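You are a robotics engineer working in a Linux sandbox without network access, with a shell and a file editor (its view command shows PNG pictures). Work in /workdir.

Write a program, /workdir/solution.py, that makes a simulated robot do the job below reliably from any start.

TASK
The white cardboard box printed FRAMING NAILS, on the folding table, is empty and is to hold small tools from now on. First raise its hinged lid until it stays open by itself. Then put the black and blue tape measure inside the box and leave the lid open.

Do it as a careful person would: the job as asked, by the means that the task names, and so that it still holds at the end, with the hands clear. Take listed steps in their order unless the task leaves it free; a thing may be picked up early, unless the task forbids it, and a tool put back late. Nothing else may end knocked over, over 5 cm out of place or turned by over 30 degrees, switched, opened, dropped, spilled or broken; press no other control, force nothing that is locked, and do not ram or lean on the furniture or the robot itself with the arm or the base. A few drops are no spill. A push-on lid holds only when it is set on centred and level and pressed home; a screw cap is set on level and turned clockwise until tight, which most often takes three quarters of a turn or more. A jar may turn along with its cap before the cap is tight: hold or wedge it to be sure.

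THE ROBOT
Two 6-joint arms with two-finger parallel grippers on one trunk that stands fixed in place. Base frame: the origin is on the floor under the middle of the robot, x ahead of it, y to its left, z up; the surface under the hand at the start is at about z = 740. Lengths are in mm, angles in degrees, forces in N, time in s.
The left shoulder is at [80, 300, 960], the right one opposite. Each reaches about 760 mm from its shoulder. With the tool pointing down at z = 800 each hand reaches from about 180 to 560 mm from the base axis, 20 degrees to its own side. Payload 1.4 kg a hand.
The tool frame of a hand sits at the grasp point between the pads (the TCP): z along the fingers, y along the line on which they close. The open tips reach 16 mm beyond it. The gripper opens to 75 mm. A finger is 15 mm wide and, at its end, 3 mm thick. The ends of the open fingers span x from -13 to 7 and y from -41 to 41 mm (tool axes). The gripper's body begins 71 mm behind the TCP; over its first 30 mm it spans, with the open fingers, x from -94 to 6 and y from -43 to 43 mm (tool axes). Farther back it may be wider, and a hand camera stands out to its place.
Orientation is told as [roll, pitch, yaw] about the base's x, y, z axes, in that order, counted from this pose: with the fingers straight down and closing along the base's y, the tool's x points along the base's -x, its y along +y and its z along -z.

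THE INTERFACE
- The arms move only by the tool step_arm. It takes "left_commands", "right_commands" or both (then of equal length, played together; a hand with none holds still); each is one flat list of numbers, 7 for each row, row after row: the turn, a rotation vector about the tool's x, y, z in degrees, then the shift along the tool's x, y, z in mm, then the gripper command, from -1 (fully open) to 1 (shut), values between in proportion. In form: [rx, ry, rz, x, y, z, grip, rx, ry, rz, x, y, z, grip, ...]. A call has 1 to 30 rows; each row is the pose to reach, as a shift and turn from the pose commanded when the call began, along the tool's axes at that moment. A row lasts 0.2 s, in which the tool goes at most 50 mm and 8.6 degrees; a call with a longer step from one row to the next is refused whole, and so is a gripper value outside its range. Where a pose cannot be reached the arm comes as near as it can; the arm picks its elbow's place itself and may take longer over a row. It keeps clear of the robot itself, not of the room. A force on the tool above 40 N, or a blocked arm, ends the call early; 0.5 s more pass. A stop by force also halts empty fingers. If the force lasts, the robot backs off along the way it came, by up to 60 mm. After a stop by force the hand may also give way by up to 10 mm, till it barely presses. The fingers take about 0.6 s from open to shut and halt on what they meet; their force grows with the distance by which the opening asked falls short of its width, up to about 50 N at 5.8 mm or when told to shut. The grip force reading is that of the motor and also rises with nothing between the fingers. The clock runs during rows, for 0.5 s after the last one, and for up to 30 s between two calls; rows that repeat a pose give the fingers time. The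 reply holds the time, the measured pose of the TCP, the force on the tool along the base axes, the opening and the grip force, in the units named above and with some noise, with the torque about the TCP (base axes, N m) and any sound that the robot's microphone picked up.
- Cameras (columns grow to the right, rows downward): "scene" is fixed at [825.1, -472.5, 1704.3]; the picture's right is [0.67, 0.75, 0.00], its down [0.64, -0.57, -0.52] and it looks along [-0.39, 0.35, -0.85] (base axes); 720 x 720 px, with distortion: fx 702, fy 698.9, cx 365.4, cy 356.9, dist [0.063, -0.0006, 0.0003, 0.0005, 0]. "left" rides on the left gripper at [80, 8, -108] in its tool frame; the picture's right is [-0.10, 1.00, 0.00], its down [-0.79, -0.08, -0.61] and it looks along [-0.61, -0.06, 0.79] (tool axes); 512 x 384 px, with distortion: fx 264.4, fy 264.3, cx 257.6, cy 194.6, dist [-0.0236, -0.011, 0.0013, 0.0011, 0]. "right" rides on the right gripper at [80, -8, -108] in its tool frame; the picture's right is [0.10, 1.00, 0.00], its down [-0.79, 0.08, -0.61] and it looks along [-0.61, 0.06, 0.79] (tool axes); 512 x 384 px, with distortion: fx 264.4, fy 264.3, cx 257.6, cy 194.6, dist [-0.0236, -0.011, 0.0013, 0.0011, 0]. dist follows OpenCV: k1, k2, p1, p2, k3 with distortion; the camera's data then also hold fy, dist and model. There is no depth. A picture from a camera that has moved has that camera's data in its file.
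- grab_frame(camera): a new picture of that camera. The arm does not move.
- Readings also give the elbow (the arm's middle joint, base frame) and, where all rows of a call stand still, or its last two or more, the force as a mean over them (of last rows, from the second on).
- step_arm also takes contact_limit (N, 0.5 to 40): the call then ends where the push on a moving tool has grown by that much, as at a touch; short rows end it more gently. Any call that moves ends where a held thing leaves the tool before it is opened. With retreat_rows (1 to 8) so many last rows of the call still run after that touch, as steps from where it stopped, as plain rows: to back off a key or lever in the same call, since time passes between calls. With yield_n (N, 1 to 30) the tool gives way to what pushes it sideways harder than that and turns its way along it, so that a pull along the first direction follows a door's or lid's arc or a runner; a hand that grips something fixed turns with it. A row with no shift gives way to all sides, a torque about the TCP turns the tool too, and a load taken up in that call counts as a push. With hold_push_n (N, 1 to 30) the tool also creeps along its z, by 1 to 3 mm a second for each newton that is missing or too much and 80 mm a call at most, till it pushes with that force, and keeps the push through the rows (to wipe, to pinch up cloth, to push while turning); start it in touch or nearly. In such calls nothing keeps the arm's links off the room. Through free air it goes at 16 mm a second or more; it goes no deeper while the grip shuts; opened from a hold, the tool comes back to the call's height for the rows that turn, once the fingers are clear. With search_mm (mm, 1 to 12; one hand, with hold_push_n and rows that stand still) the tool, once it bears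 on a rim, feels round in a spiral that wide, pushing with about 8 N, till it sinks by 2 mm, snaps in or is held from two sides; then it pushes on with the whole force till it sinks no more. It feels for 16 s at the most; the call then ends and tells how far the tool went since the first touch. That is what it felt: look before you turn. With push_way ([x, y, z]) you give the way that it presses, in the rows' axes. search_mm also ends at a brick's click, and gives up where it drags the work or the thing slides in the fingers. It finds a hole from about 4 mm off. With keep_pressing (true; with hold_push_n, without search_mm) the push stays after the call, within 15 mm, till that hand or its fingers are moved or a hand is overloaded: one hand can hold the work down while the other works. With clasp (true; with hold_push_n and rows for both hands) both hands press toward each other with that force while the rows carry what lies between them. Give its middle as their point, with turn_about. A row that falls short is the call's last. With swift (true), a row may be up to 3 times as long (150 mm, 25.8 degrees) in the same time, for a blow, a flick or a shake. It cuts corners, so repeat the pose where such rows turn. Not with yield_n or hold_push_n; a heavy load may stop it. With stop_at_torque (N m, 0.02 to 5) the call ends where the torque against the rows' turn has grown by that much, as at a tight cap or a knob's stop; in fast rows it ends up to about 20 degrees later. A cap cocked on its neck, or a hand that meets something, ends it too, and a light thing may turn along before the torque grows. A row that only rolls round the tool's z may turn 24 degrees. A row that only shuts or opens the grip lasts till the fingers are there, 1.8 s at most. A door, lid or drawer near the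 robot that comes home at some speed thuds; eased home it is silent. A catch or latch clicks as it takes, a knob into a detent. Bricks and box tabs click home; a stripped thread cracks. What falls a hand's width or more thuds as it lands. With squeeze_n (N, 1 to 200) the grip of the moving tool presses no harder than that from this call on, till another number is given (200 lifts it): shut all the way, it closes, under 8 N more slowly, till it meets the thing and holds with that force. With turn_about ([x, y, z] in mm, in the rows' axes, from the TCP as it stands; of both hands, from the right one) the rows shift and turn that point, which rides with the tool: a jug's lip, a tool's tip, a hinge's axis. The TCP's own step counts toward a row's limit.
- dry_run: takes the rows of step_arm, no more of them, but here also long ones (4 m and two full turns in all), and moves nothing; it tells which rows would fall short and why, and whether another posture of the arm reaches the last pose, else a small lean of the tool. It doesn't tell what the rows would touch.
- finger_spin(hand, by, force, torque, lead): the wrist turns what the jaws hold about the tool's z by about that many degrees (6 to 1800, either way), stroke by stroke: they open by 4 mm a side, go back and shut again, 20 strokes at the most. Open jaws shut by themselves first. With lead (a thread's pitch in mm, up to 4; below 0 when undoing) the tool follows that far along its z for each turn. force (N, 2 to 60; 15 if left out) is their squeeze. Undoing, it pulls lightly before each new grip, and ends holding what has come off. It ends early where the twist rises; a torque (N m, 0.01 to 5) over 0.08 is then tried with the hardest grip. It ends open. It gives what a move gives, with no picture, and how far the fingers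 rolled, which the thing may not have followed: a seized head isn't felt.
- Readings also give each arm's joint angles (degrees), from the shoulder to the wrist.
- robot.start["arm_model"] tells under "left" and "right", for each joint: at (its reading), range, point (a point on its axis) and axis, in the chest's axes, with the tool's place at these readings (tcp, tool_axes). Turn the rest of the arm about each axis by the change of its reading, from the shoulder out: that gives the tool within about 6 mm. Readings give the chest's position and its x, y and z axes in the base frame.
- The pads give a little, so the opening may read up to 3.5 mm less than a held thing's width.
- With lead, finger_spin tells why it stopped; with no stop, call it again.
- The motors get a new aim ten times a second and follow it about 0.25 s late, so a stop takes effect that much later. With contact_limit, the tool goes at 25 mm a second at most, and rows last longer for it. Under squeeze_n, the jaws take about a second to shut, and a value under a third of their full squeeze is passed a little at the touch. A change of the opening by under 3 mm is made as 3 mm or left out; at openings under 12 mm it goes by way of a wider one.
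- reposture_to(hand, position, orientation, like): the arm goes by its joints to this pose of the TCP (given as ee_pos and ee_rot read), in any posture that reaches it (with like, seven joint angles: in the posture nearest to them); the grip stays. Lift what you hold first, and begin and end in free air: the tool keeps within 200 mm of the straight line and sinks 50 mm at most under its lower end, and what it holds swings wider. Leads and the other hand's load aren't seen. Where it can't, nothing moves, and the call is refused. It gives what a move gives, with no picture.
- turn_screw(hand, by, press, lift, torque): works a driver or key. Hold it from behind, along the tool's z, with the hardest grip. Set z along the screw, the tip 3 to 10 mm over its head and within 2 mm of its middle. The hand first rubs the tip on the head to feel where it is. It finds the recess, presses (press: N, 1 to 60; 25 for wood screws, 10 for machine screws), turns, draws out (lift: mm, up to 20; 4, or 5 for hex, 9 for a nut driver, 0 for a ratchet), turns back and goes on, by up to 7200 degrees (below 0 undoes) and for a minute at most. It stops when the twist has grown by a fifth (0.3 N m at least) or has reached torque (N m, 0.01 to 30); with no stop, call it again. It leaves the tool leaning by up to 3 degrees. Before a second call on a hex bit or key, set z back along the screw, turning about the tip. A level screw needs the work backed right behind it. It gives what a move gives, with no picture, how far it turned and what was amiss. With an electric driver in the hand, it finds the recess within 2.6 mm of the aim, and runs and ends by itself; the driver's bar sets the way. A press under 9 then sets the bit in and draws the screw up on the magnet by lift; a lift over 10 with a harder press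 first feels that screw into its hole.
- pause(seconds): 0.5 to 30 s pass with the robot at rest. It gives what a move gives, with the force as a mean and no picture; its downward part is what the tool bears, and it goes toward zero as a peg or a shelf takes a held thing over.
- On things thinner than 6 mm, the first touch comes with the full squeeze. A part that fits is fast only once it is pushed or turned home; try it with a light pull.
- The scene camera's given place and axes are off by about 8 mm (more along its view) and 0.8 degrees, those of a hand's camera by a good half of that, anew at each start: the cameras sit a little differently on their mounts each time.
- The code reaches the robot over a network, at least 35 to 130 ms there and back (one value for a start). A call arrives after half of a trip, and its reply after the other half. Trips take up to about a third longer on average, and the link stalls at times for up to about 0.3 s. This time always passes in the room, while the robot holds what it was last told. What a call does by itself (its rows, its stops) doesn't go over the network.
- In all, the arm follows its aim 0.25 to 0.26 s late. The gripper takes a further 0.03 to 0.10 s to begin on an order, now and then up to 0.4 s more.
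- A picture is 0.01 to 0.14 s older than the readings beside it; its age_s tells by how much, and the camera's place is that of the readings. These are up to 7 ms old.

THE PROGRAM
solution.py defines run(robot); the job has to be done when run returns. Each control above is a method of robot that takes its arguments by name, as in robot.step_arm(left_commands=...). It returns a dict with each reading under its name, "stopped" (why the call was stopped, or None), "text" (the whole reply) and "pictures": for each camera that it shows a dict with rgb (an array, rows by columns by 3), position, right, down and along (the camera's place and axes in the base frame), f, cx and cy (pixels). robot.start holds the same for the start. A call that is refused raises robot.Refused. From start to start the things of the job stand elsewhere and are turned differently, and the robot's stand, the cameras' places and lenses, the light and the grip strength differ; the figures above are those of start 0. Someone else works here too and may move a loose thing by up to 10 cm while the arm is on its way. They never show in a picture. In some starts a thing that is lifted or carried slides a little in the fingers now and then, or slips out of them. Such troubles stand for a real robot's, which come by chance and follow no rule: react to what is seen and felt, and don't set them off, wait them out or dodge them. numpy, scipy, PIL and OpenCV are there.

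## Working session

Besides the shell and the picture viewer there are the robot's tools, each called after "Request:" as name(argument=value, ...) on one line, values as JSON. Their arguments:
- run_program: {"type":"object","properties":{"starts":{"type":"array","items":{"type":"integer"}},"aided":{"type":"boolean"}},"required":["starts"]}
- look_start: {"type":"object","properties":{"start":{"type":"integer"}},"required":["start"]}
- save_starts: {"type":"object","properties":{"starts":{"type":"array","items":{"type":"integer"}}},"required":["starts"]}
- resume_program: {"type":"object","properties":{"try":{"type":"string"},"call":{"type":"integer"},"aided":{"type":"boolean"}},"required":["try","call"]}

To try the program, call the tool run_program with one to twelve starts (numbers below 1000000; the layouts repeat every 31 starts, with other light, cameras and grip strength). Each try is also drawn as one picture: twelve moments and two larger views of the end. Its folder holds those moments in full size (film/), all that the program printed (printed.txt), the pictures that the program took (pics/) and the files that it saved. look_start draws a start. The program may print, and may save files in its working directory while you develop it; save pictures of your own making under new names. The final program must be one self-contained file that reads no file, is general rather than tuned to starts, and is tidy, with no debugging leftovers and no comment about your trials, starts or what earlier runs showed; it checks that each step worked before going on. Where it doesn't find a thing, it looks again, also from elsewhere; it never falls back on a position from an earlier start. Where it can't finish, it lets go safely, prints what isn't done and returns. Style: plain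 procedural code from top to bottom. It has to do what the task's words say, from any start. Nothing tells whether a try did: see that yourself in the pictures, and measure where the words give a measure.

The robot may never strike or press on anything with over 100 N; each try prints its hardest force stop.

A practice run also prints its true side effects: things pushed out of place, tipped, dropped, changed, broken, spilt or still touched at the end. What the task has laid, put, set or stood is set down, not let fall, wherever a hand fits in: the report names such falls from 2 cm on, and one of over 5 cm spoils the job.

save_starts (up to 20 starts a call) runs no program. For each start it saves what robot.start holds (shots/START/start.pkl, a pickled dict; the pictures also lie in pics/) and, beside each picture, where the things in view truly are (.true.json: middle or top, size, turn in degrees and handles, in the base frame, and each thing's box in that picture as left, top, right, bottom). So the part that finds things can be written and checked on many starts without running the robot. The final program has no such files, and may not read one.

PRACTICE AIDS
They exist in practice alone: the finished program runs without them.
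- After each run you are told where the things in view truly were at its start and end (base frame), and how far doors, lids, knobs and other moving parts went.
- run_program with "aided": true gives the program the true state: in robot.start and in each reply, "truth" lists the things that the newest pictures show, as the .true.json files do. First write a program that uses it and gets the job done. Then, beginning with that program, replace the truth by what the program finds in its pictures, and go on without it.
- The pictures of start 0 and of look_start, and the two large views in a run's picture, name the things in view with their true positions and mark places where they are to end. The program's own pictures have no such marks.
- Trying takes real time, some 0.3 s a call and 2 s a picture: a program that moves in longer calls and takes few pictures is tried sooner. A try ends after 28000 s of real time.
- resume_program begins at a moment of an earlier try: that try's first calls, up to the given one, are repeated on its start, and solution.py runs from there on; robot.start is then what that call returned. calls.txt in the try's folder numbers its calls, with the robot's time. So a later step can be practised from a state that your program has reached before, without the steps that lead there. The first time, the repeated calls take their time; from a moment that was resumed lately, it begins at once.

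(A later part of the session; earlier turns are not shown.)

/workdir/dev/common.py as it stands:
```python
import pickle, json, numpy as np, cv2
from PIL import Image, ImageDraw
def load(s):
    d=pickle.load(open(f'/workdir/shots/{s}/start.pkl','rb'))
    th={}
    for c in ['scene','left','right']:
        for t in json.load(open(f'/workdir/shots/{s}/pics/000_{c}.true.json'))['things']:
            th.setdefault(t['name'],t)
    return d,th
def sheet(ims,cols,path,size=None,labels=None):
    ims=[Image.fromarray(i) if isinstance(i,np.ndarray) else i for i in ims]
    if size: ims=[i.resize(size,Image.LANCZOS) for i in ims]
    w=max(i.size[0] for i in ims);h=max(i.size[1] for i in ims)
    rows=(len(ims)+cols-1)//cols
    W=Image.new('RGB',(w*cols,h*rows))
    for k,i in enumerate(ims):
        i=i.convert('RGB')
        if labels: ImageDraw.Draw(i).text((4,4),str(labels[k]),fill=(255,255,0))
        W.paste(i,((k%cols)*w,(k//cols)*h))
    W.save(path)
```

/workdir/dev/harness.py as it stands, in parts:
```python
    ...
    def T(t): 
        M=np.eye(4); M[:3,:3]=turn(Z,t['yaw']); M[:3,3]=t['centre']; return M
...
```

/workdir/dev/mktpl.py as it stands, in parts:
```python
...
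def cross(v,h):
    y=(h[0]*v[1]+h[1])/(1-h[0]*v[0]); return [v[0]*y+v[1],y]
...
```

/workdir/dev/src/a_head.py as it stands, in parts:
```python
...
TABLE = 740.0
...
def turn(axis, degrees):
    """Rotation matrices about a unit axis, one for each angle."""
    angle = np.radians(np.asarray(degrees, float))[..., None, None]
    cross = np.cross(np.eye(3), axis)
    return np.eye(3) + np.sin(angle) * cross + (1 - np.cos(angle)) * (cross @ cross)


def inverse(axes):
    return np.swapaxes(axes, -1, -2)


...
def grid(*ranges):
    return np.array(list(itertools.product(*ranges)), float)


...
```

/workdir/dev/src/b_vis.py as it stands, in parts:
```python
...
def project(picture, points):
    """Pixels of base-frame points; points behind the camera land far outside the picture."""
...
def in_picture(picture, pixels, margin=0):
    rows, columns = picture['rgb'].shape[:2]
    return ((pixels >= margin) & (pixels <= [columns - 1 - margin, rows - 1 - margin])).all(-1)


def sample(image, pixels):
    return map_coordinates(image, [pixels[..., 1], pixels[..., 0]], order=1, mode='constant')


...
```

View /workdir/dev/z.png

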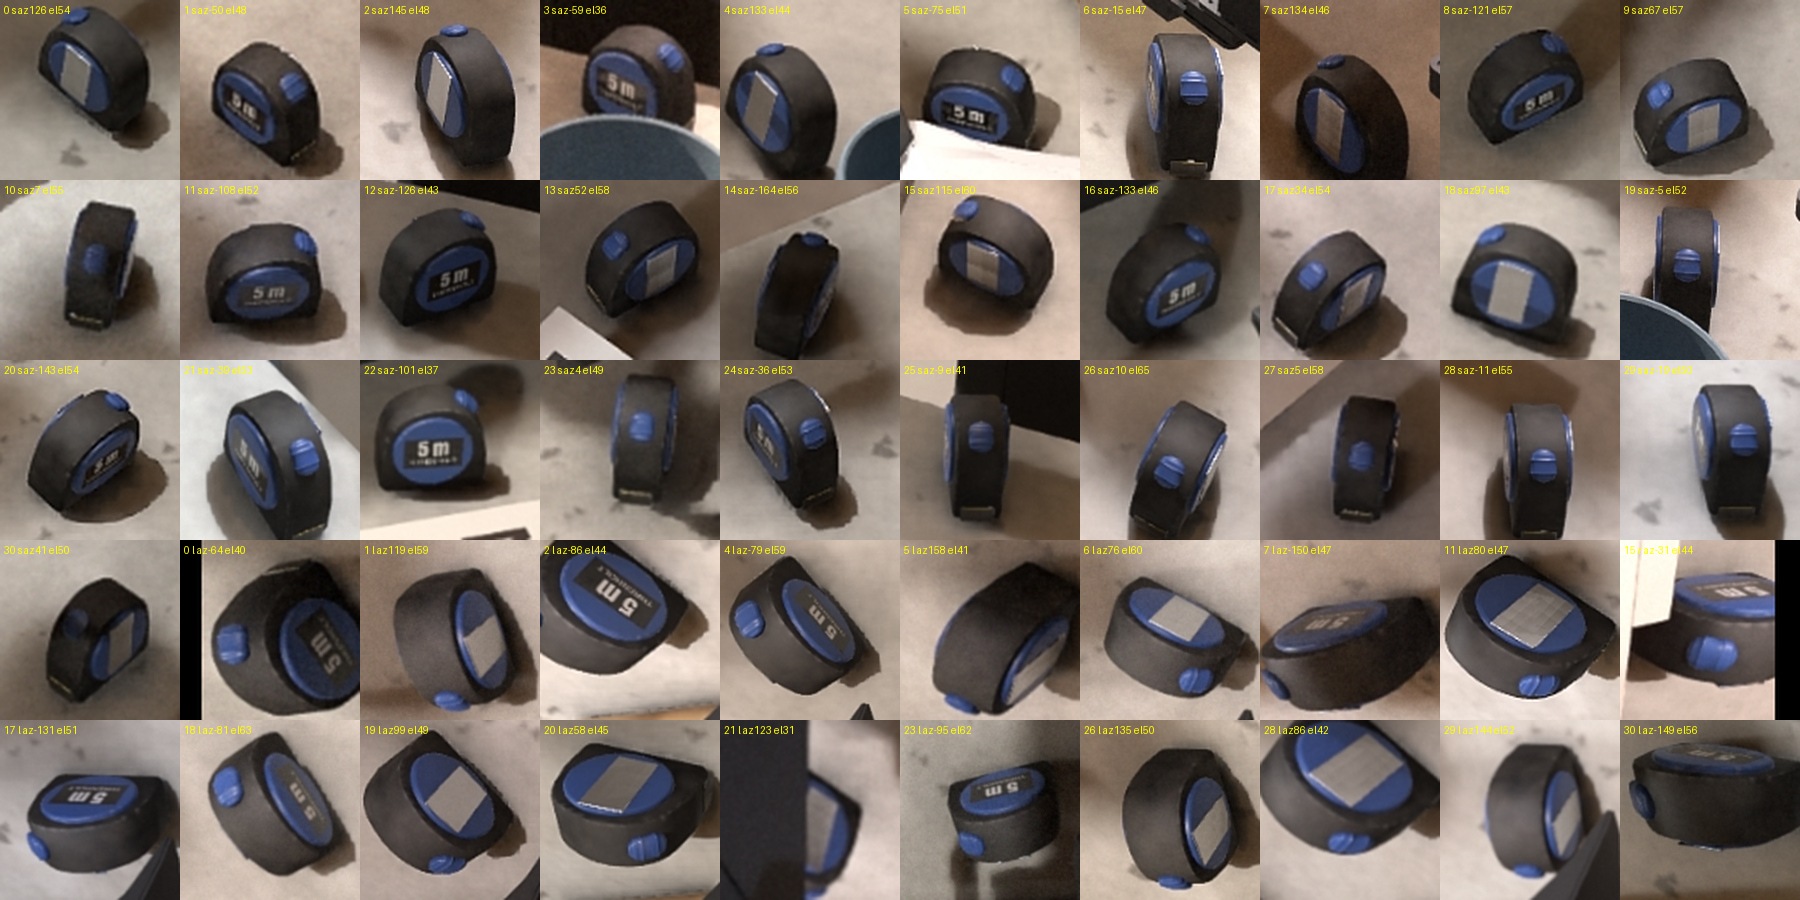

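```bash
cd /workdir/dev; cat > src/c_tape.py <<'E'

# ---------------------------------------------------------------- finding the tape measure

# The tape measure's frame sits in its middle: x toward the button's end, y through it, z up from its flat foot.
TAPE_HALF = np.array([36.0, 16.0, 33.5])
CASE_HALF_THICKNESS = 13.0
TAPE_STANCES = ((np.eye(3), TAPE_HALF[2]), (turn(X, 90), TAPE_HALF[1]), (turn(X, -90), TAPE_HALF[1]))


def round_about_y(radius, degrees, y=0.0):
    return turn(-Y, degrees) @ [radius, y, 0]


CASE_PROFILE = np.vstack([round_about_y(33.5, np.arange(0, 181, 15)),
                          [[-33.5, 0, -11], [-33.5, 0, -22], [-32, 0, -33], [-16, 0, -33.5], [0, 0, -33.5],
                           [16, 0, -33.5], [33.5, 0, -33], [33.5, 0, -22], [33.5, 0, -11], [33.5, 0, 0]]])
CASE_NORMALS = np.cross(Y, np.gradient(CASE_PROFILE, axis=0))


def tape_spots():
    """Spots on the tape measure, the ways they face, and whether they are blue."""
    rim = [(round_about_y(33.5, a, y), round_about_y(1, a), False) for a in (0, 15, 85, 105, 125, 145, 165) for y in (-7, 7)]
    button = [(round_about_y(36, 50 + a, y), round_about_y(1, 50) + 0.5 * Z, True) for a in (-7, 0, 7) for y in (-3, 3)]
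    sides = [(round_about_y(29.5, a, side * CASE_HALF_THICKNESS), side * Y, False) for a in range(0, 360, 30) for side in (1, -1)]
    discs = [(round_about_y(21.5, a, -15), -Y, True) for a in range(0, 360, 30)]
    discs += [(round_about_y(r, a, 15), Y, True) for r in (17, 22) for a in (-35, 0, 35, 145, 180, 215)]
    return [np.array(column) for column in zip(*rim + button + sides + discs)]


SPOTS, SPOT_NORMALS, SPOT_BLUE = tape_spots()


def tones(picture):
    """The picture's brightness against the table's, as a logarithm, and how like the tape's blue each pixel is."""
    rgb = cv2.GaussianBlur(picture['rgb'].astype(np.float32), (0, 0), 0.7)
    spots = project(picture, grid(range(150, 800, 10), range(-500, 500, 10), [TABLE]))
    colours = rgb[tuple(spots[in_picture(picture, spots)].astype(int).T[::-1])]
    colours = colours if len(colours) > 100 else rgb.reshape(-1, 3)
    white = colours[colours[:, 1] >= np.percentile(colours[:, 1], 70)].mean(0)
    red, green, blue = np.moveaxis(rgb / white, -1, 0) + 0.03
    return np.log(red), np.clip(((blue - np.maximum(red, green)) / (blue + 0.08) - 0.05) / 0.25, 0, 1)


def tape_match(picture, light, blue, places, axes, gap):
    """How well the tape measure at each pose fits the picture, by its outline, its black and its blue."""
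    view = np.einsum('ni,nij->nj', picture['position'] - places, axes)
    distance = np.linalg.norm(view, axis=1, keepdims=True)
    near_side = np.where(view[:, 1:2] > 0, 1, -1)
    outline = CASE_PROFILE - (near_side * np.sign(view @ CASE_NORMALS.T) * CASE_HALF_THICKNESS)[..., None] * Y
    corners = project(picture, places[:, None] + outline @ inverse(axes))
    edges = np.diff(corners, axis=1)
    lengths = np.linalg.norm(edges, axis=-1) + 1e-6
    outward = edges[..., ::-1] * [1, -1] * (near_side * gap * picture['f'] / distance / lengths)[..., None]
    middles = corners[:, :-1] + edges / 2
    contrast = np.clip(sample(light, middles + outward) - sample(light, middles - outward), -0.1, 0.6)
    contrast *= in_picture(picture, middles, 6)
    spots = project(picture, places[:, None] + SPOTS @ inverse(axes))
    facing = np.clip(view @ SPOT_NORMALS.T / distance - 0.1, 0, 1)
    blueness = sample(blue, spots)
    blackness = np.clip(-0.4 - sample(light, spots), 0, 0.6) / 0.6 - 2 * blueness
    return np.stack([(contrast * lengths).sum(1) / lengths.sum(1) / 0.6,
                     (blueness * facing)[:, SPOT_BLUE].sum(1) / (facing[:, SPOT_BLUE].sum(1) + 1),
                     (blackness * facing)[:, ~SPOT_BLUE].sum(1) / (facing[:, ~SPOT_BLUE].sum(1) + 0.1)], 1)


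def find_tape(picture, near, span, ground=TABLE):
    """The pose of the tape measure, standing or lying within span of a point, or None."""
    light, blue = tones(picture)
    steps = np.arange(-span, span + 1, 4.0)
    plane = np.stack([*np.meshgrid(near[0] + steps, near[1] + steps), np.full((len(steps),) * 2, ground + 35)], -1)
    pixels = project(picture, plane)
    likely = np.prod([cv2.GaussianBlur(sample(part, pixels), (0, 0), 5)
                      for part in (np.clip(-0.7 - light, 0, 0.6), blue)], 0)
    peaks = np.argwhere((likely == cv2.dilate(likely, np.ones((15, 15)))) & (likely > 0.002))
    best = (0, None)
    for row, column in sorted(peaks, key=lambda peak: -likely[tuple(peak)])[:3]:
        for stance, height in TAPE_STANCES:
            tries, count = np.array([[*plane[row, column, :2], 0]]), 1
            for shifts, turns, gap in ((range(-36, 37, 6), range(0, 360, 15), 4), ((-3, 0, 3), (-10, -5, 0, 5, 10), 2.5),
                                       ((-1.5, 0, 1.5), (-3, 0, 3), 2), ((-0.7, 0, 0.7), (-1.5, 0, 1.5), 2)):
                tries = (tries[:, None] + grid(shifts, shifts, turns)).reshape(-1, 3)
                places, axes = np.c_[tries[:, :2], np.full(len(tries), ground + height)], turn(Z, tries[:, 2]) @ stance
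                parts = tape_match(picture, light, blue, places, axes, gap)
                scores = parts @ [1, 0.7, 0.7]
                tries = tries[np.argsort(-scores)[:12]]
            k = scores.argmax()
            if scores[k] > best[0]:
                best = scores[k], {'at': places[k], 'axes': axes[k], 'dbg': (scores[k], *parts[k])}
    return best[1]
E
cat > t4.py <<'E'
from harness import *
import sys
np.set_printoptions(precision=2,suppress=True,linewidth=160)
def draw(pic,t,c):
    u,v=project(pic,c); r=60*pic['f']/np.linalg.norm(c-pic['position']); k=110/r
    im=np.array(Image.fromarray(((pic['rgb']/255.)**0.7*255).astype(np.uint8)).transform((220,220),Image.AFFINE,(1/k,0,u-r+.5,0,1/k,v-r+.5),Image.BICUBIC))
    if t:
        P=lambda p:((project(pic,t['at']+p@t['axes'].T)-[u-r,v-r])*k).round().astype(np.int32)
        view=(pic['position']-t['at'])@t['axes']
        o=CASE_PROFILE-(np.sign(view[1])*np.sign(CASE_NORMALS@view)*CASE_HALF_THICKNESS)[:,None]*Y
        cv2.polylines(im,[P(o)],False,(0,255,0))
        for p,n,b in zip(P(SPOTS),SPOT_NORMALS,SPOT_BLUE):
            if n@view/np.linalg.norm(view)>0.1: cv2.circle(im,tuple(map(int,p)),1,(0,255,255) if b else (255,0,0),-1)
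    return im
if __name__=='__main__':
  ims=[];lab=[]
  for s in range(31):
    d,th=load(s); t=th['tape measure']; c=np.array(t['centre'])
    for cam in sys.argv[1].split(','):
        pic=d['pictures'][cam]
        if cam=='scene' or in_picture(pic,project(pic,c),35):
            t0=time.time(); f=find_tape(pic,[450,0],500) if cam=='scene' else find_tape(pic,c,120); t0=time.time()-t0
            if f:
                yaw=np.degrees(np.arctan2(f['axes'][1,0],f['axes'][0,0]))
                print(s,cam,'%.1fs'%t0,(f['at']-c).round(),round((yaw-t['yaw']+180)%360-180),np.array(f['dbg']))
            else: print(s,cam,None)
            ims.append(draw(pic,f,c)); lab.append(s)
  sheet(ims,8,'z.png',labels=lab)
E
python t4.py scene
```

```text
0 scene 0.6s [-18.  20.   0.] 7 [1.6  0.52 0.76 0.78]
1 scene 0.6s [-2. -8.  0.] 6 [1.99 0.97 0.85 0.61]
2 scene 0.6s [-8.  8.  0.] 5 [1.51 0.57 0.55 0.8 ]
3 scene 0.6s [-30.  20.   0.] -62 [1.44 0.23 0.74 0.98]
4 scene 0.6s [ 10. -22.   0.] 6 [1.72 0.66 0.72 0.8 ]
5 scene 0.6s [-9. -0.  0.] -4 [1.93 0.9  0.81 0.67]
6 scene 0.4s [-11.   4.   0.] -4 [1.79 0.71 0.8  0.74]
7 scene 0.6s [16. 13.  0.] 8 [1.66 0.6  0.58 0.93]
8 scene 0.6s [-11.   2.   0.] 6 [1.62 0.56 0.65 0.87]
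9 scene 0.6s [  4. 528. -17.] 75 [1.21 0.4  0.2  0.96]
10 scene 0.6s [-10.  14.   0.] -5 [1.88 0.77 0.67 0.93]
11 scene 0.6s [-3. -4.  0.] 0 [1.75 0.74 0.73 0.71]
12 scene 0.6s [-4. -8.  0.] -4 [1.83 0.77 0.69 0.83]
13 scene 0.6s [-14.  11.   0.] 28 [1.68 0.61 0.69 0.84]
14 scene 0.6s [157. 328.   0.] -2 [1.11 0.13 0.42 0.99]
15 scene 0.6s [-12.  14.   0.] 100 [1.65 0.57 0.68 0.87]
16 scene 0.6s [ 4. -8.  0.] -3 [1.56 0.5  0.76 0.76]
17 scene 0.6s [ -2. -15.   0.] -2 [1.76 0.66 0.73 0.84]
18 scene 0.6s [ -1. -13.   0.] -2 [1.87 0.85 0.86 0.6 ]
19 scene 0.6s [40.  4.  0.] -174 [1.29 0.34 0.69 0.67]
20 scene 0.6s [-10.   2.   0.] 3 [1.54 0.55 0.61 0.8 ]
21 scene 0.6s [3. 3. 0.] 2 [1.72 0.72 0.75 0.69]
22 scene 0.6s [-19.  -8.   0.] 1 [1.56 0.53 0.85 0.62]
23 scene 0.6s [-4. 23.  0.] 12 [1.66 0.43 0.83 0.92]
24 scene 0.6s [ 18. -17.   0.] 154 [1.69 0.48 0.76 0.96]
25 scene 0.6s [ 4. -3.  0.] -14 [1.63 0.57 0.54 0.98]
26 scene 0.6s [4. 8. 0.] -2 [1.75 0.59 0.86 0.79]
27 scene 0.6s [0. 4. 0.] 8 [1.82 0.58 0.8  0.98]
28 scene 0.7s [40. 22.  0.] 157 [1.79 0.56 0.76 0.98]
29 scene 0.6s [-9. 18.  0.] -2 [1.92 0.82 0.77 0.79]
30 scene 0.6s [6. 2. 0.] -4 [1.86 0.86 0.53 0.89]
```

View /workdir/dev/z.png

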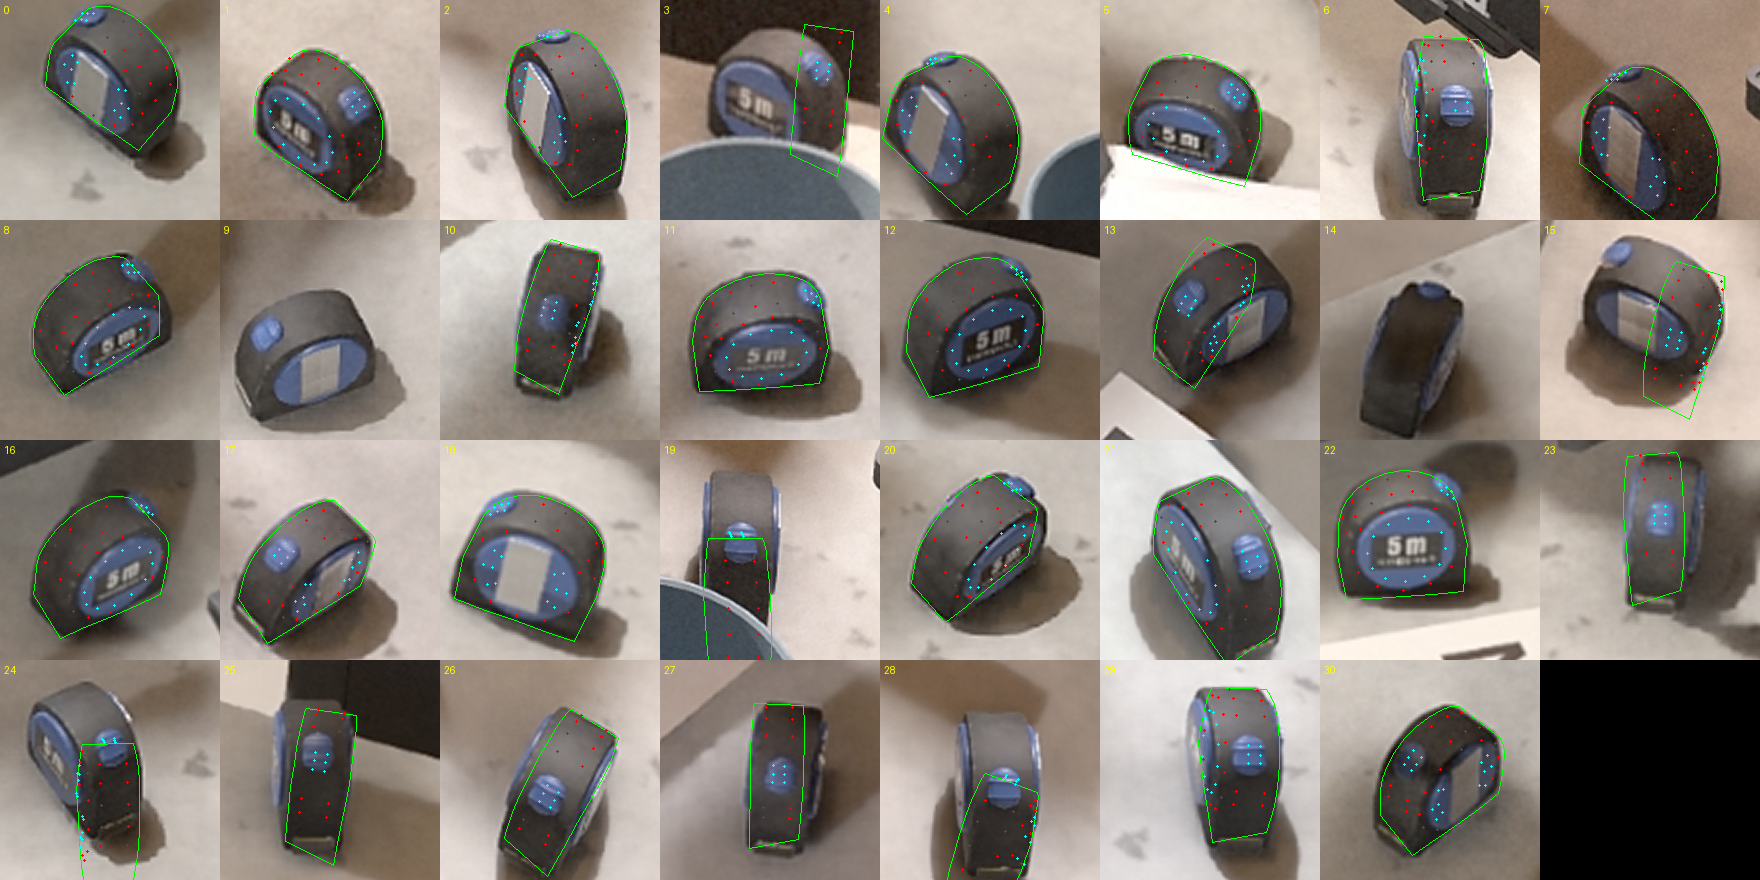

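```bash
cd /workdir/dev; cat > z.py <<'E'
from harness import *
np.set_printoptions(precision=1,suppress=True,linewidth=160)
data=[]
for s in (0,1,2,4,6,8,9,10,11,12,13,15,16,17,18,20,21,22,24,26,27,28,29,30):
    d,th=load(s); t=th['tape measure']; pic=d['pictures']['scene']; data.append((pic,*tones(pic),np.array(t['centre']),t['yaw']))
def prof(x):
    a,top,zc,ch,ch2,T,p=x; an=np.radians(np.arange(0,181,15)); c,s=np.cos(an),np.sin(an)
    dome=np.c_[a*np.sign(c)*np.abs(c)**p,0*an,zc+(top-zc)*np.abs(s)**p]
    return np.vstack([dome,[[-a,0,-11],[-a,0,-22],[-a,0,-33.5+ch],[-a+ch,0,-33.5],[-16,0,-33.5],[0,0,-33.5],[16,0,-33.5],[a-ch2,0,-33.5],[a,0,-33.5+ch2],[a,0,-22],[a,0,-11],dome[0]]])
def sc(x,D,offs,gap=1.5):
    pic,light,blue,c,yaw=D; P=prof(x); N=np.cross(Y,np.gradient(P,axis=0)); A=turn(Z,yaw); view=(pic['position']-c)@A; ns=np.sign(view[1])
    o=P-(ns*np.sign(N@view)*x[5])[:,None]*Y
    co=project(pic,c+offs[:,None]+o@A.T); e=np.diff(co,axis=1); L=np.linalg.norm(e,axis=-1)+1e-6
    out=e[...,::-1]*[1,-1]*(ns*gap*pic['f']/np.linalg.norm(view)/L)[...,None]; m=co[:,:-1]+e/2
    return (np.clip(sample(np.exp(light/2),m+out)-sample(np.exp(light/2),m-out),-.1,.4)*L).sum(1)/L.sum(1)
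x=np.array([35,33.5,0,2,2,14.5,1.]); G=grid(np.arange(-28,29,1.),np.arange(-28,29,1.),[0]); g=grid(np.arange(-1.5,1.6,.5),np.arange(-1.5,1.6,.5),[0])
for it in range(3):
    O=[G[sc(x,D,G,2).argmax()] for D in data]
    r=minimize(lambda x:-np.mean([sc(x,D,o+g).max() for D,o in zip(data,O)]),x,method='Powell',options={'maxiter':2,'xtol':.05}); x=r.x; print(x,r.fun)
# mean blueness on the side faces and round the rim
O=[o+g[sc(x,D,o+g).argmax()] for D,o in zip(data,O)]
ims=[]
xs=np.arange(-45,45,.25); gx,gz=np.meshgrid(xs,-xs)
for side in (-1,1):
    acc=[]
    for (pic,light,blue,c,yaw),o in zip(data,O):
        A=turn(Z,yaw); v=(pic['position']-c)@A; v/=np.linalg.norm(v)
        if v[1]*side>0.35:
            px=project(pic,c+o+np.stack([gx,0*gx+15*side,gz],-1)@A.T); acc.append(np.dstack([np.exp(sample(light,px)),np.exp(sample(light,px)),sample(blue,px)]))
    ims.append((np.clip(np.mean(acc,0),0,1)**.7*255).astype(np.uint8).copy())
acc=[]
for (pic,light,blue,c,yaw),o in zip(data,O):
    A=turn(Z,yaw); v=(pic['position']-c)@A; v/=np.linalg.norm(v)
    if v[0]>0.3:
        an=np.radians(45-gz); px=project(pic,c+o+np.stack([37*np.cos(an),gx,37*np.sin(an)],-1)@A.T); acc.append(np.dstack([np.exp(sample(light,px)),np.exp(sample(light,px)),sample(blue,px)]))
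ims.append((np.clip(np.mean(acc,0),0,1)**.7*255).astype(np.uint8).copy())
for im in ims:
    for k in range(20,360,40): im[k,::4]=(255,0,0); im[::4,k]=(255,0,0)
sheet(ims,3,'z.png')
E
python z.py
```

```text
[nan nan nan nan nan nan nan] nan
[nan nan nan nan nan nan nan] nan
[nan nan nan nan nan nan nan] nan/workdir/dev/z.py:8: RuntimeWarning: divide by zero encountered in power
  dome=np.c_[a*np.sign(c)*np.abs(c)**p,0*an,zc+(top-zc)*np.abs(s)**p]
numpy/_core/numeric.py:1757: RuntimeWarning: invalid value encountered in multiply
  multiply(a0, b2, out=tmp)
```

View /workdir/dev/z.png

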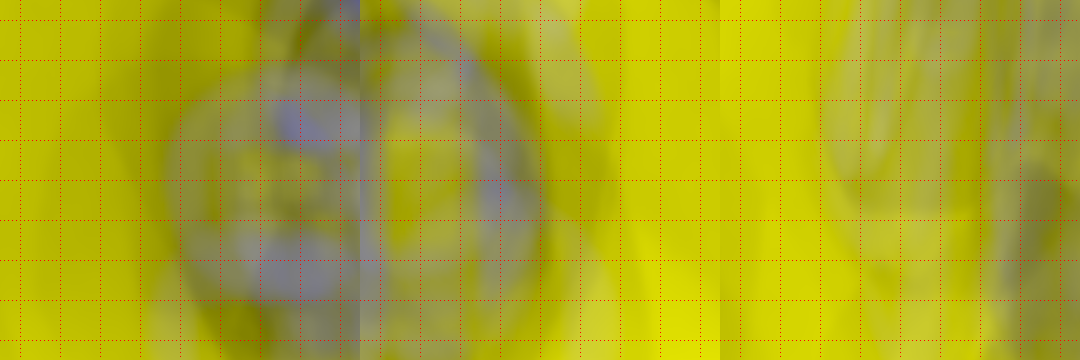

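```bash
cd /workdir/dev; sed -i "s/method='Powell',options={'maxiter':2,'xtol':.05})/method='Nelder-Mead',options={'maxfev':200,'initial_simplex':x+np.vstack([np.zeros(7),np.diag([1,1,2,1,1,1,-.1])])},bounds=[(30,40),(28,38),(-8,8),(.5,10),(.5,10),(10,18),(.6,1.3)])/" z.py; python z.py
```

```text
[34.8 34.6  1.3  1.4  1.  14.8  1. ] -0.1640359415532102
[34.8 34.7  1.8  1.5  1.  14.8  1. ] -0.16407705336136422
[34.8 34.7  1.7  1.5  1.  14.8  1. ] -0.16407759171452027
```

View /workdir/dev/z.png

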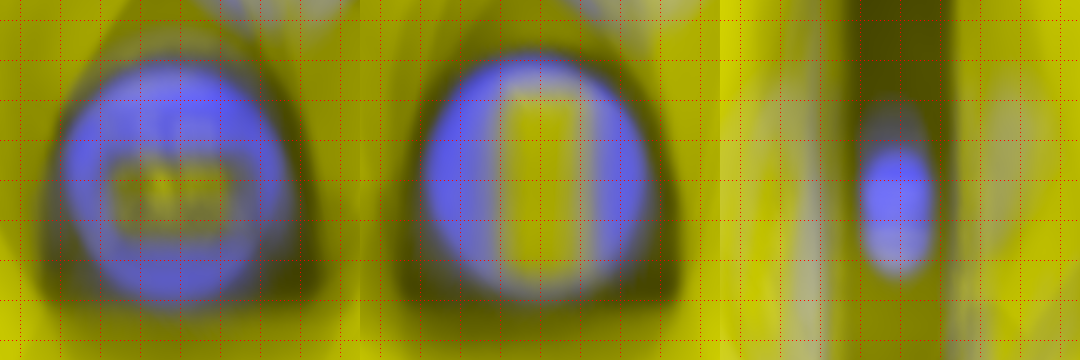

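```bash
cd /workdir/dev; cat > src/c_tape.py <<'E'

# ---------------------------------------------------------------- finding the tape measure

# The tape measure's frame sits in its middle: x toward the button's end, y through it, z up from its flat foot.
TAPE_HALF = np.array([35.0, 15.0, 34.0])
STANDING, LYING = [(np.eye(3), TAPE_HALF[2])], [(turn(X, side), TAPE_HALF[1]) for side in (90, -90)]


def round_about_y(radius, degrees, y=0.0):
    return turn(-Y, degrees) @ [radius, y, 0]


CASE_PROFILE = np.vstack([round_about_y(34.5, np.arange(0, 181, 15)),
                          [[-34.5, 0, -11], [-34.5, 0, -22], [-34.5, 0, -32], [-33, 0, -34], [-16, 0, -34], [0, 0, -34],
                           [16, 0, -34], [33, 0, -34], [34.5, 0, -32], [34.5, 0, -22], [34.5, 0, -11], [34.5, 0, 0]]])
CASE_NORMALS = np.cross(Y, np.gradient(CASE_PROFILE, axis=0))


def tape_spots():
    """Spots on the tape measure, the ways they face, the areas they stand for and whether they are blue."""
    spots = [(round_about_y(36, 52 + a, y), round_about_y(1, 52 + 3 * a), 70, True) for a in (-8, 0, 8) for y in (-3, 3)]
    spots += [(round_about_y(21, a, -15), -Y, 100, True) for a in range(0, 360, 30)]
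    spots += [(round_about_y(r, a, 15), Y, 90, True) for r in (16, 22) for a in (-30, 0, 30, 150, 180, 210)]
    for side in (1, -1):
        spots += [(round_about_y(34.5, a, 8 * side), round_about_y(1, a), 170, False) for a in (-20, 0, 20, *range(85, 210, 20))]
        spots += [(round_about_y(31, a, 14 * side), side * Y, 100, False) for a in (0, 30, 90, 135, 180, 210, 330)]
        spots += [(round_about_y(38, a, 14 * side), side * Y, 300, False) for a in (225, 315)]
    return [np.array(column) for column in zip(*spots)]


SPOTS, SPOT_NORMALS, SPOT_AREAS, SPOT_BLUE = tape_spots()


def against_table(picture):
    """The picture's red, green and blue as shares of those of the lit table."""
    rgb = cv2.GaussianBlur(picture['rgb'].astype(np.float32), (0, 0), 0.7)
    spots = project(picture, grid(range(150, 800, 10), range(-500, 500, 10), [TABLE]))
    colours = rgb[tuple(spots[in_picture(picture, spots)].astype(int).T[::-1])]
    colours = colours if len(colours) > 100 else rgb.reshape(-1, 3)
    return np.moveaxis(rgb / colours[colours[:, 1] >= np.percentile(colours[:, 1], 70)].mean(0), -1, 0)


def tape_match(picture, light, blue, places, axes, gap):
    """For each pose of the tape measure the evidence of its outline, its blue and its black, and the most there could be."""
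    view = np.einsum('ni,nij->nj', picture['position'] - places, axes)
    distance = np.linalg.norm(view, axis=1, keepdims=True)
    pixel = distance / picture['f']
    near_side = np.where(view[:, 1:2] > 0, 1, -1)
    outline = CASE_PROFILE - (near_side * np.sign(view @ CASE_NORMALS.T) * 14.7)[..., None] * Y
    corners = project(picture, places[:, None] + outline @ inverse(axes))
    edges = np.diff(corners, axis=1)
    lengths = np.linalg.norm(edges, axis=-1) + 1e-6
    outward = edges[..., ::-1] * [1, -1] * (near_side * gap / pixel / lengths)[..., None]
    middles = corners[:, :-1] + edges / 2
    contrast = np.clip(sample(light, middles + outward) - sample(light, middles - outward), 0, 0.5) / 0.5
    spots = project(picture, places[:, None] + SPOTS @ inverse(axes))
    areas = np.maximum(view @ SPOT_NORMALS.T / distance, 0) * SPOT_AREAS
    blueness = sample(blue, spots)
    blackness = np.clip(-0.45 - sample(light, spots), 0, 0.4) / 0.4 * (1 - blueness)
    weights = [lengths * pixel / 230, areas * SPOT_BLUE / 1000, areas * ~SPOT_BLUE / 2500]
    seen = [contrast * in_picture(picture, middles, 6), blueness, blackness]
    return (np.stack([(w * s).sum(1) for w, s in zip(weights, seen)], 1), np.stack([w.sum(1) for w in weights], 1))


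def find_tape(picture, near, span, stances=STANDING + LYING, ground=TABLE):
    """The pose of the tape measure within span of a point, or None."""
    red, green, blue = against_table(picture) + 0.03
    light, blue = np.log(red), np.clip(((blue - np.maximum(red, green)) / (blue + 0.08) - 0.1) / 0.2, 0, 1)
    steps = np.arange(-span, span + 1, 4.0)
    plane = np.stack([*np.meshgrid(near[0] + steps, near[1] + steps), np.full((len(steps),) * 2, ground + 35)], -1)
    pixels = project(picture, plane)
    dark_near, blue_near = (cv2.GaussianBlur(sample(part, pixels), (0, 0), 5) for part in (np.clip(-0.6 - light, 0, 0.4), blue))
    likely = dark_near * np.minimum(blue_near, 0.3 - 0.3 * blue_near)
    peaks = np.argwhere((likely == cv2.dilate(likely, np.ones((15, 15)))) & (likely > 0.001))
    peaks = sorted(peaks, key=lambda peak: -likely[tuple(peak)])[:8]
    best = (0, None)
    for stance, height in stances if peaks else ():
        tries = np.array([[*plane[row, column, :2], 0] for row, column in peaks])
        for shifts, turns, gap in ((range(-42, 43, 7), range(0, 360, 20), 5), ((-3.5, 0, 3.5), (-10, -5, 0, 5, 10), 3),
                                   ((-1.5, 0, 1.5), (-3, 0, 3), 2), ((-0.7, 0, 0.7), (-1.5, 0, 1.5), 1.6)):
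            tries = (tries[:, None] + grid(shifts, shifts, turns)).reshape(-1, 3)
            places, axes = np.c_[tries[:, :2], np.full(len(tries), ground + height)], turn(Z, tries[:, 2]) @ stance
            found, possible = tape_match(picture, light, blue, places, axes, gap)
            scores = (found - possible * [0.25, 0.3, 0.6]).sum(1)
            tries = tries[np.argsort(-scores)[:60 if gap > 3 else 10]]
        k = scores.argmax()
        if scores[k] > best[0]:
            best = scores[k], {'at': places[k], 'axes': axes[k], 'dbg': (scores[k], *found[k] / possible[k])}
    return best[1]
E
sed -i 's/CASE_HALF_THICKNESS/14.7/' t4.py; python t4.py scene
```

```text
0 scene 1.0s [-16.  18.   1.] 4 [1.18 0.74 0.8  0.98]
1 scene 1.0s [ 0. -8.  1.] 0 [1.38 0.84 0.85 0.95]
2 scene 0.5s [-4.  8.  1.] 0 [1.   0.77 0.5  0.97]
3 scene 0.5s [-14.   0.   1.] -2 [0.61 0.34 0.58 0.89]
4 scene 0.8s [ 11. -22.   1.] 0 [1.3  0.82 0.83 0.98]
5 scene 1.0s [-12.  -2.   1.] 4 [1.15 0.64 0.82 0.89]
6 scene 0.4s [-7.  6.  1.] -6 [0.85 0.68 0.8  0.82]
7 scene 0.4s [18. 17.  1.] 5 [1.19 0.87 0.5  0.99]
8 scene 1.0s [-7.  3.  1.] -1 [1.32 0.95 0.69 0.99]
9 scene 0.9s [ -8. -17.   1.] -1 [1.4  0.83 0.97 0.94]
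10 scene 0.7s [-6.  9.  1.] -1 [0.99 0.86 0.67 1.  ]
11 scene 0.9s [-2. -6.  1.] 0 [1.3  0.89 0.66 0.97]
12 scene 0.5s [-3. -8.  1.] -4 [1.41 0.86 0.76 1.  ]
13 scene 0.6s [-3. 17.  1.] -3 [1.12 0.78 0.7  0.99]
14 scene 0.6s [  6. -15.   1.] 3 [0.91 0.88 0.32 1.  ]
15 scene 0.6s [-14. -10.   1.] 0 [1.03 0.77 0.69 0.87]
16 scene 0.2s [ 4. -6.  1.] -3 [1.12 0.64 0.79 1.  ]
17 scene 1.0s [ -2. -18.   1.] 0 [1.03 0.79 0.66 0.95]
18 scene 0.6s [ -2. -14.   1.] 0 [1.65 0.94 0.91 0.95]
19 scene 0.5s [  4. -15.   1.] 6 [0.65 0.47 0.81 0.88]
20 scene 1.1s [-6.  3.  1.] -5 [0.94 0.72 0.54 0.97]
21 scene 0.4s [2. 3. 1.] 2 [1.22 0.8  0.7  0.94]
22 scene 0.4s [-19.  -6.   1.] 2 [1.39 0.7  0.85 0.99]
23 scene 1.0s [ 2. 20.  1.] -3 [0.67 0.45 0.87 0.99]
24 scene 0.9s [-19.  -2.   1.] 2 [1.09 0.78 0.71 0.94]
25 scene 0.4s [ 2. -9.  1.] 0 [0.8  0.74 0.52 0.98]
26 scene 0.2s [3. 6. 1.] -2 [0.85 0.67 0.87 0.87]
27 scene 0.8s [8. 5. 1.] -2 [0.87 0.7  0.84 1.  ]
28 scene 0.3s [-1.  4.  1.] 2 [0.85 0.72 0.6  0.93]
29 scene 0.2s [-7. 14.  1.] 3 [0.97 0.76 0.69 0.86]
30 scene 0.8s [ 5. -2.  1.] -1 [1.09 0.93 0.46 0.98]
```

View /workdir/dev/z.png

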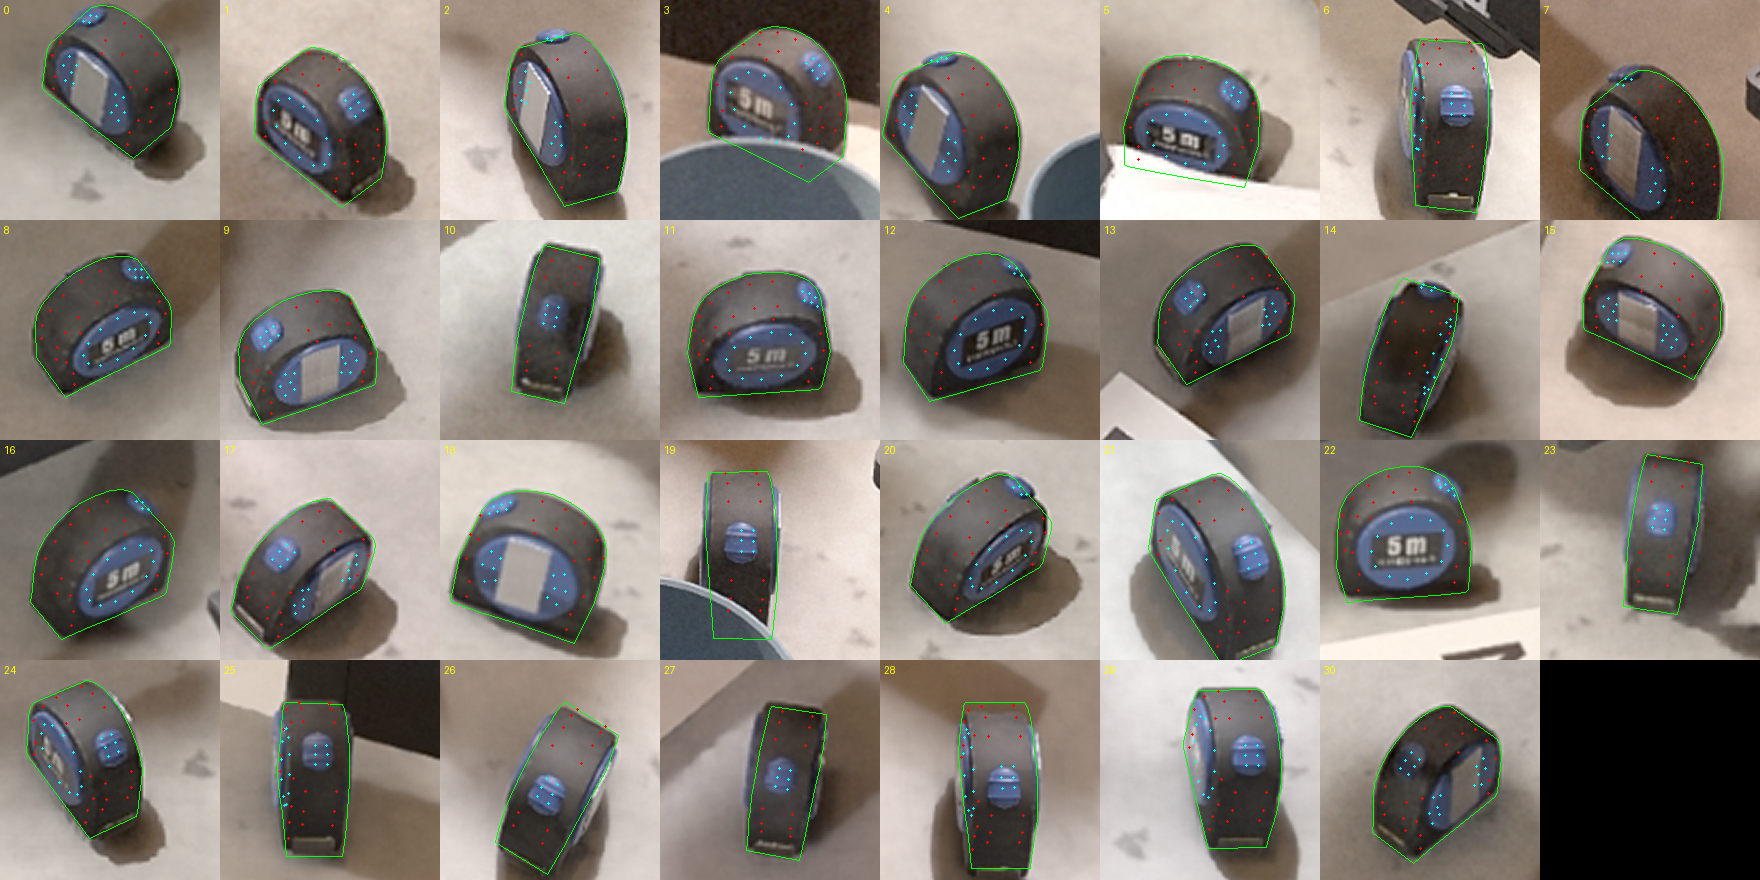

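```bash
cd /workdir/dev; python t4.py left; cat > z.py <<'E'
from harness import *
np.set_printoptions(precision=2,suppress=True,linewidth=160)
for s in range(31):
    d,th=load(s); t=th['tape measure']; c=np.array(t['centre'])
    for cam in ('scene','left','right'):
        pic=d['pictures'][cam]; im=pic['rgb'].copy(); u,v=project(pic,c); r=(70 if cam=='scene' else 90)*pic['f']/np.linalg.norm(c-pic['position'])
        cv2.circle(im,(int(u),int(v)),int(r),np.percentile(im.reshape(-1,3),80,axis=0).tolist(),-1)
        f=find_tape(dict(pic,rgb=im),[450,0],450)
        if f and f['dbg'][0]>0.3: print(s,cam,f['at'].round(),np.array(f['dbg']))
E
python z.py
```

```text
0 left 0.3s [10. 12.  1.] -2 [1.68 0.91 0.72 0.96]
1 left 0.3s [8. 3. 1.] 5 [0.92 0.69 0.65 0.78]
2 left 0.3s [-18. -10.   1.] 6 [1.73 0.94 0.79 0.9 ]
4 left 0.3s [-1. -7.  1.] 0 [1.36 0.88 0.72 0.9 ]
5 left 0.3s [ 7. -1.  1.] -8 [0.88 0.62 0.74 0.97]
6 left 0.3s [5. 0. 1.] 6 [1.31 0.81 0.93 0.79]
7 left 0.3s [11. -8.  1.] 2 [1.11 0.81 0.32 1.  ]
11 left 0.3s [-0. -2.  1.] -3 [1.76 0.89 0.94 0.94]
17 left 0.3s [ 6. -0.  1.] -2 [1.32 0.77 0.84 0.95]
18 left 0.3s [-0.  6.  1.] 3 [1.27 0.91 0.65 0.87]
19 left 0.3s [-3. -6.  1.] -4 [1.8  0.99 0.95 0.94]
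20 left 0.3s [-6.  0.  1.] -2 [1.76 0.93 0.98 0.91]
21 left 0.3s [ 24. -16.   1.] 2 [0.73 0.44 0.47 0.99]
23 left 0.3s [0. 9. 1.] 2 [1.27 0.9  0.8  0.96]
26 left 0.3s [8. 6. 1.] 8 [1.17 0.84 0.61 0.88]
28 left 0.3s [-17.  10.   1.] 2 [1.62 0.79 0.97 0.81]
29 left 0.3s [4. 5. 1.] 8 [0.86 0.71 0.54 0.84]
30 left 0.3s [-8. 10.  1.] 0 [0.96 0.67 0.5  0.99]
0 scene [612. 341. 774.] [0.5  0.6  0.26 0.8 ]
0 left [413. 423. 774.] [0.48 0.53 0.   0.99]
1 scene [372. 486. 774.] [0.5  0.48 0.   1.  ]
1 left [733. 135. 774.] [0.45 0.42 0.   1.  ]
2 scene [448. 223. 774.] [0.46 0.5  0.28 0.81]
2 left [399. 477. 774.] [0.39 0.47 0.   0.99]
3 scene [376. 167. 774.] [0.41 0.46 0.1  0.92]
3 left [795. 105. 774.] [0.35 0.32 0.   1.  ]
3 right [ 776. -129.  774.] [0.34 0.32 0.   0.99]
4 scene [498. 285. 755.] [0.49 0.55 0.26 0.77]
4 left [405. 474. 774.] [0.51 0.52 0.03 0.97]
5 scene [381. 458. 774.] [0.5  0.55 0.   0.98]
5 left [406. 431. 774.] [0.5  0.54 0.   0.99]
6 scene [504.  23. 774.] [0.44 0.53 0.23 0.81]
6 left [394. 474. 774.] [0.41 0.42 0.04 0.98]
7 scene [460. -26. 774.] [0.42 0.49 0.27 0.8 ]
7 left [348. 433. 774.] [0.41 0.4  0.01 0.99]
8 scene [635. 368. 774.] [0.53 0.58 0.25 0.85]
8 left [716. 140. 774.] [0.44 0.41 0.   1.  ]
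8 right [ 739. -294.  774.] [0.35 0.32 0.   1.  ]
9 scene [385. 408. 774.] [0.44 0.47 0.   0.97]
9 left [416. 426. 774.] [0.53 0.48 0.16 0.99]
10 scene [579. 424. 755.] [0.49 0.54 0.21 0.83]
11 scene [341. 441. 755.] [0.45 0.51 0.09 0.99]
11 left [524. 391. 774.] [0.37 0.38 0.   1.  ]
12 scene [458. 176. 774.] [0.45 0.5  0.32 0.76]
12 left [786. 120. 774.] [0.47 0.43 0.   1.  ]
13 scene [594. 359. 774.] [0.51 0.5  0.   0.98]
13 left [765. 123. 774.] [0.45 0.41 0.   1.  ]
14 scene [386. 405. 774.] [0.5  0.52 0.   1.  ]
14 left [400. 474. 774.] [0.48 0.52 0.02 0.97]
14 right [920. -82. 755.] [0.43 0.42 0.   1.  ]
15 scene [311. 343. 774.] [0.51 0.53 0.   0.99]
15 left [399. 410. 774.] [0.57 0.61 0.01 0.99]
16 right [ 388. -156.  755.] [0.46 0.52 0.   1.  ]
17 scene [398. 473. 774.] [0.5  0.48 0.   1.  ]
17 left [825.  96. 774.] [0.38 0.37 0.   0.96]
18 left [788. 304. 774.] [0.54 0.5  0.   1.  ]
19 left [751. 127. 774.] [0.37 0.35 0.   1.  ]
20 scene [656. 408. 774.] [0.42 0.49 0.23 0.81]
20 left [519. 400. 774.] [0.35 0.37 0.   0.99]
21 left [384. 148. 774.] [0.65 0.59 0.   1.  ]
22 right [ 373. -177.  755.] [0.41 0.5  0.   1.  ]
23 scene [ 854. -152.  774.] [0.61 0.7  0.19 0.82]
24 scene [510. 362. 774.] [0.6  0.56 0.   1.  ]
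24 left [509. 400. 774.] [0.31 0.34 0.   0.99]
25 scene [465. 135. 774.] [0.44 0.5  0.28 0.81]
25 left [764. 115. 774.] [0.39 0.36 0.   1.  ]
26 left [672. 156. 774.] [0.49 0.45 0.   1.  ]
27 scene [321. 470. 774.] [0.61 0.58 0.07 0.98]
27 left [350. 435. 774.] [0.41 0.39 0.09 0.98]
28 right [ 876. -242.  774.] [0.34 0.32 0.01 0.99]
30 scene [579. 430. 774.] [0.44 0.5  0.23 0.83]
30 right [ 811. -252.  774.] [0.6  0.53 0.   1.  ]
```

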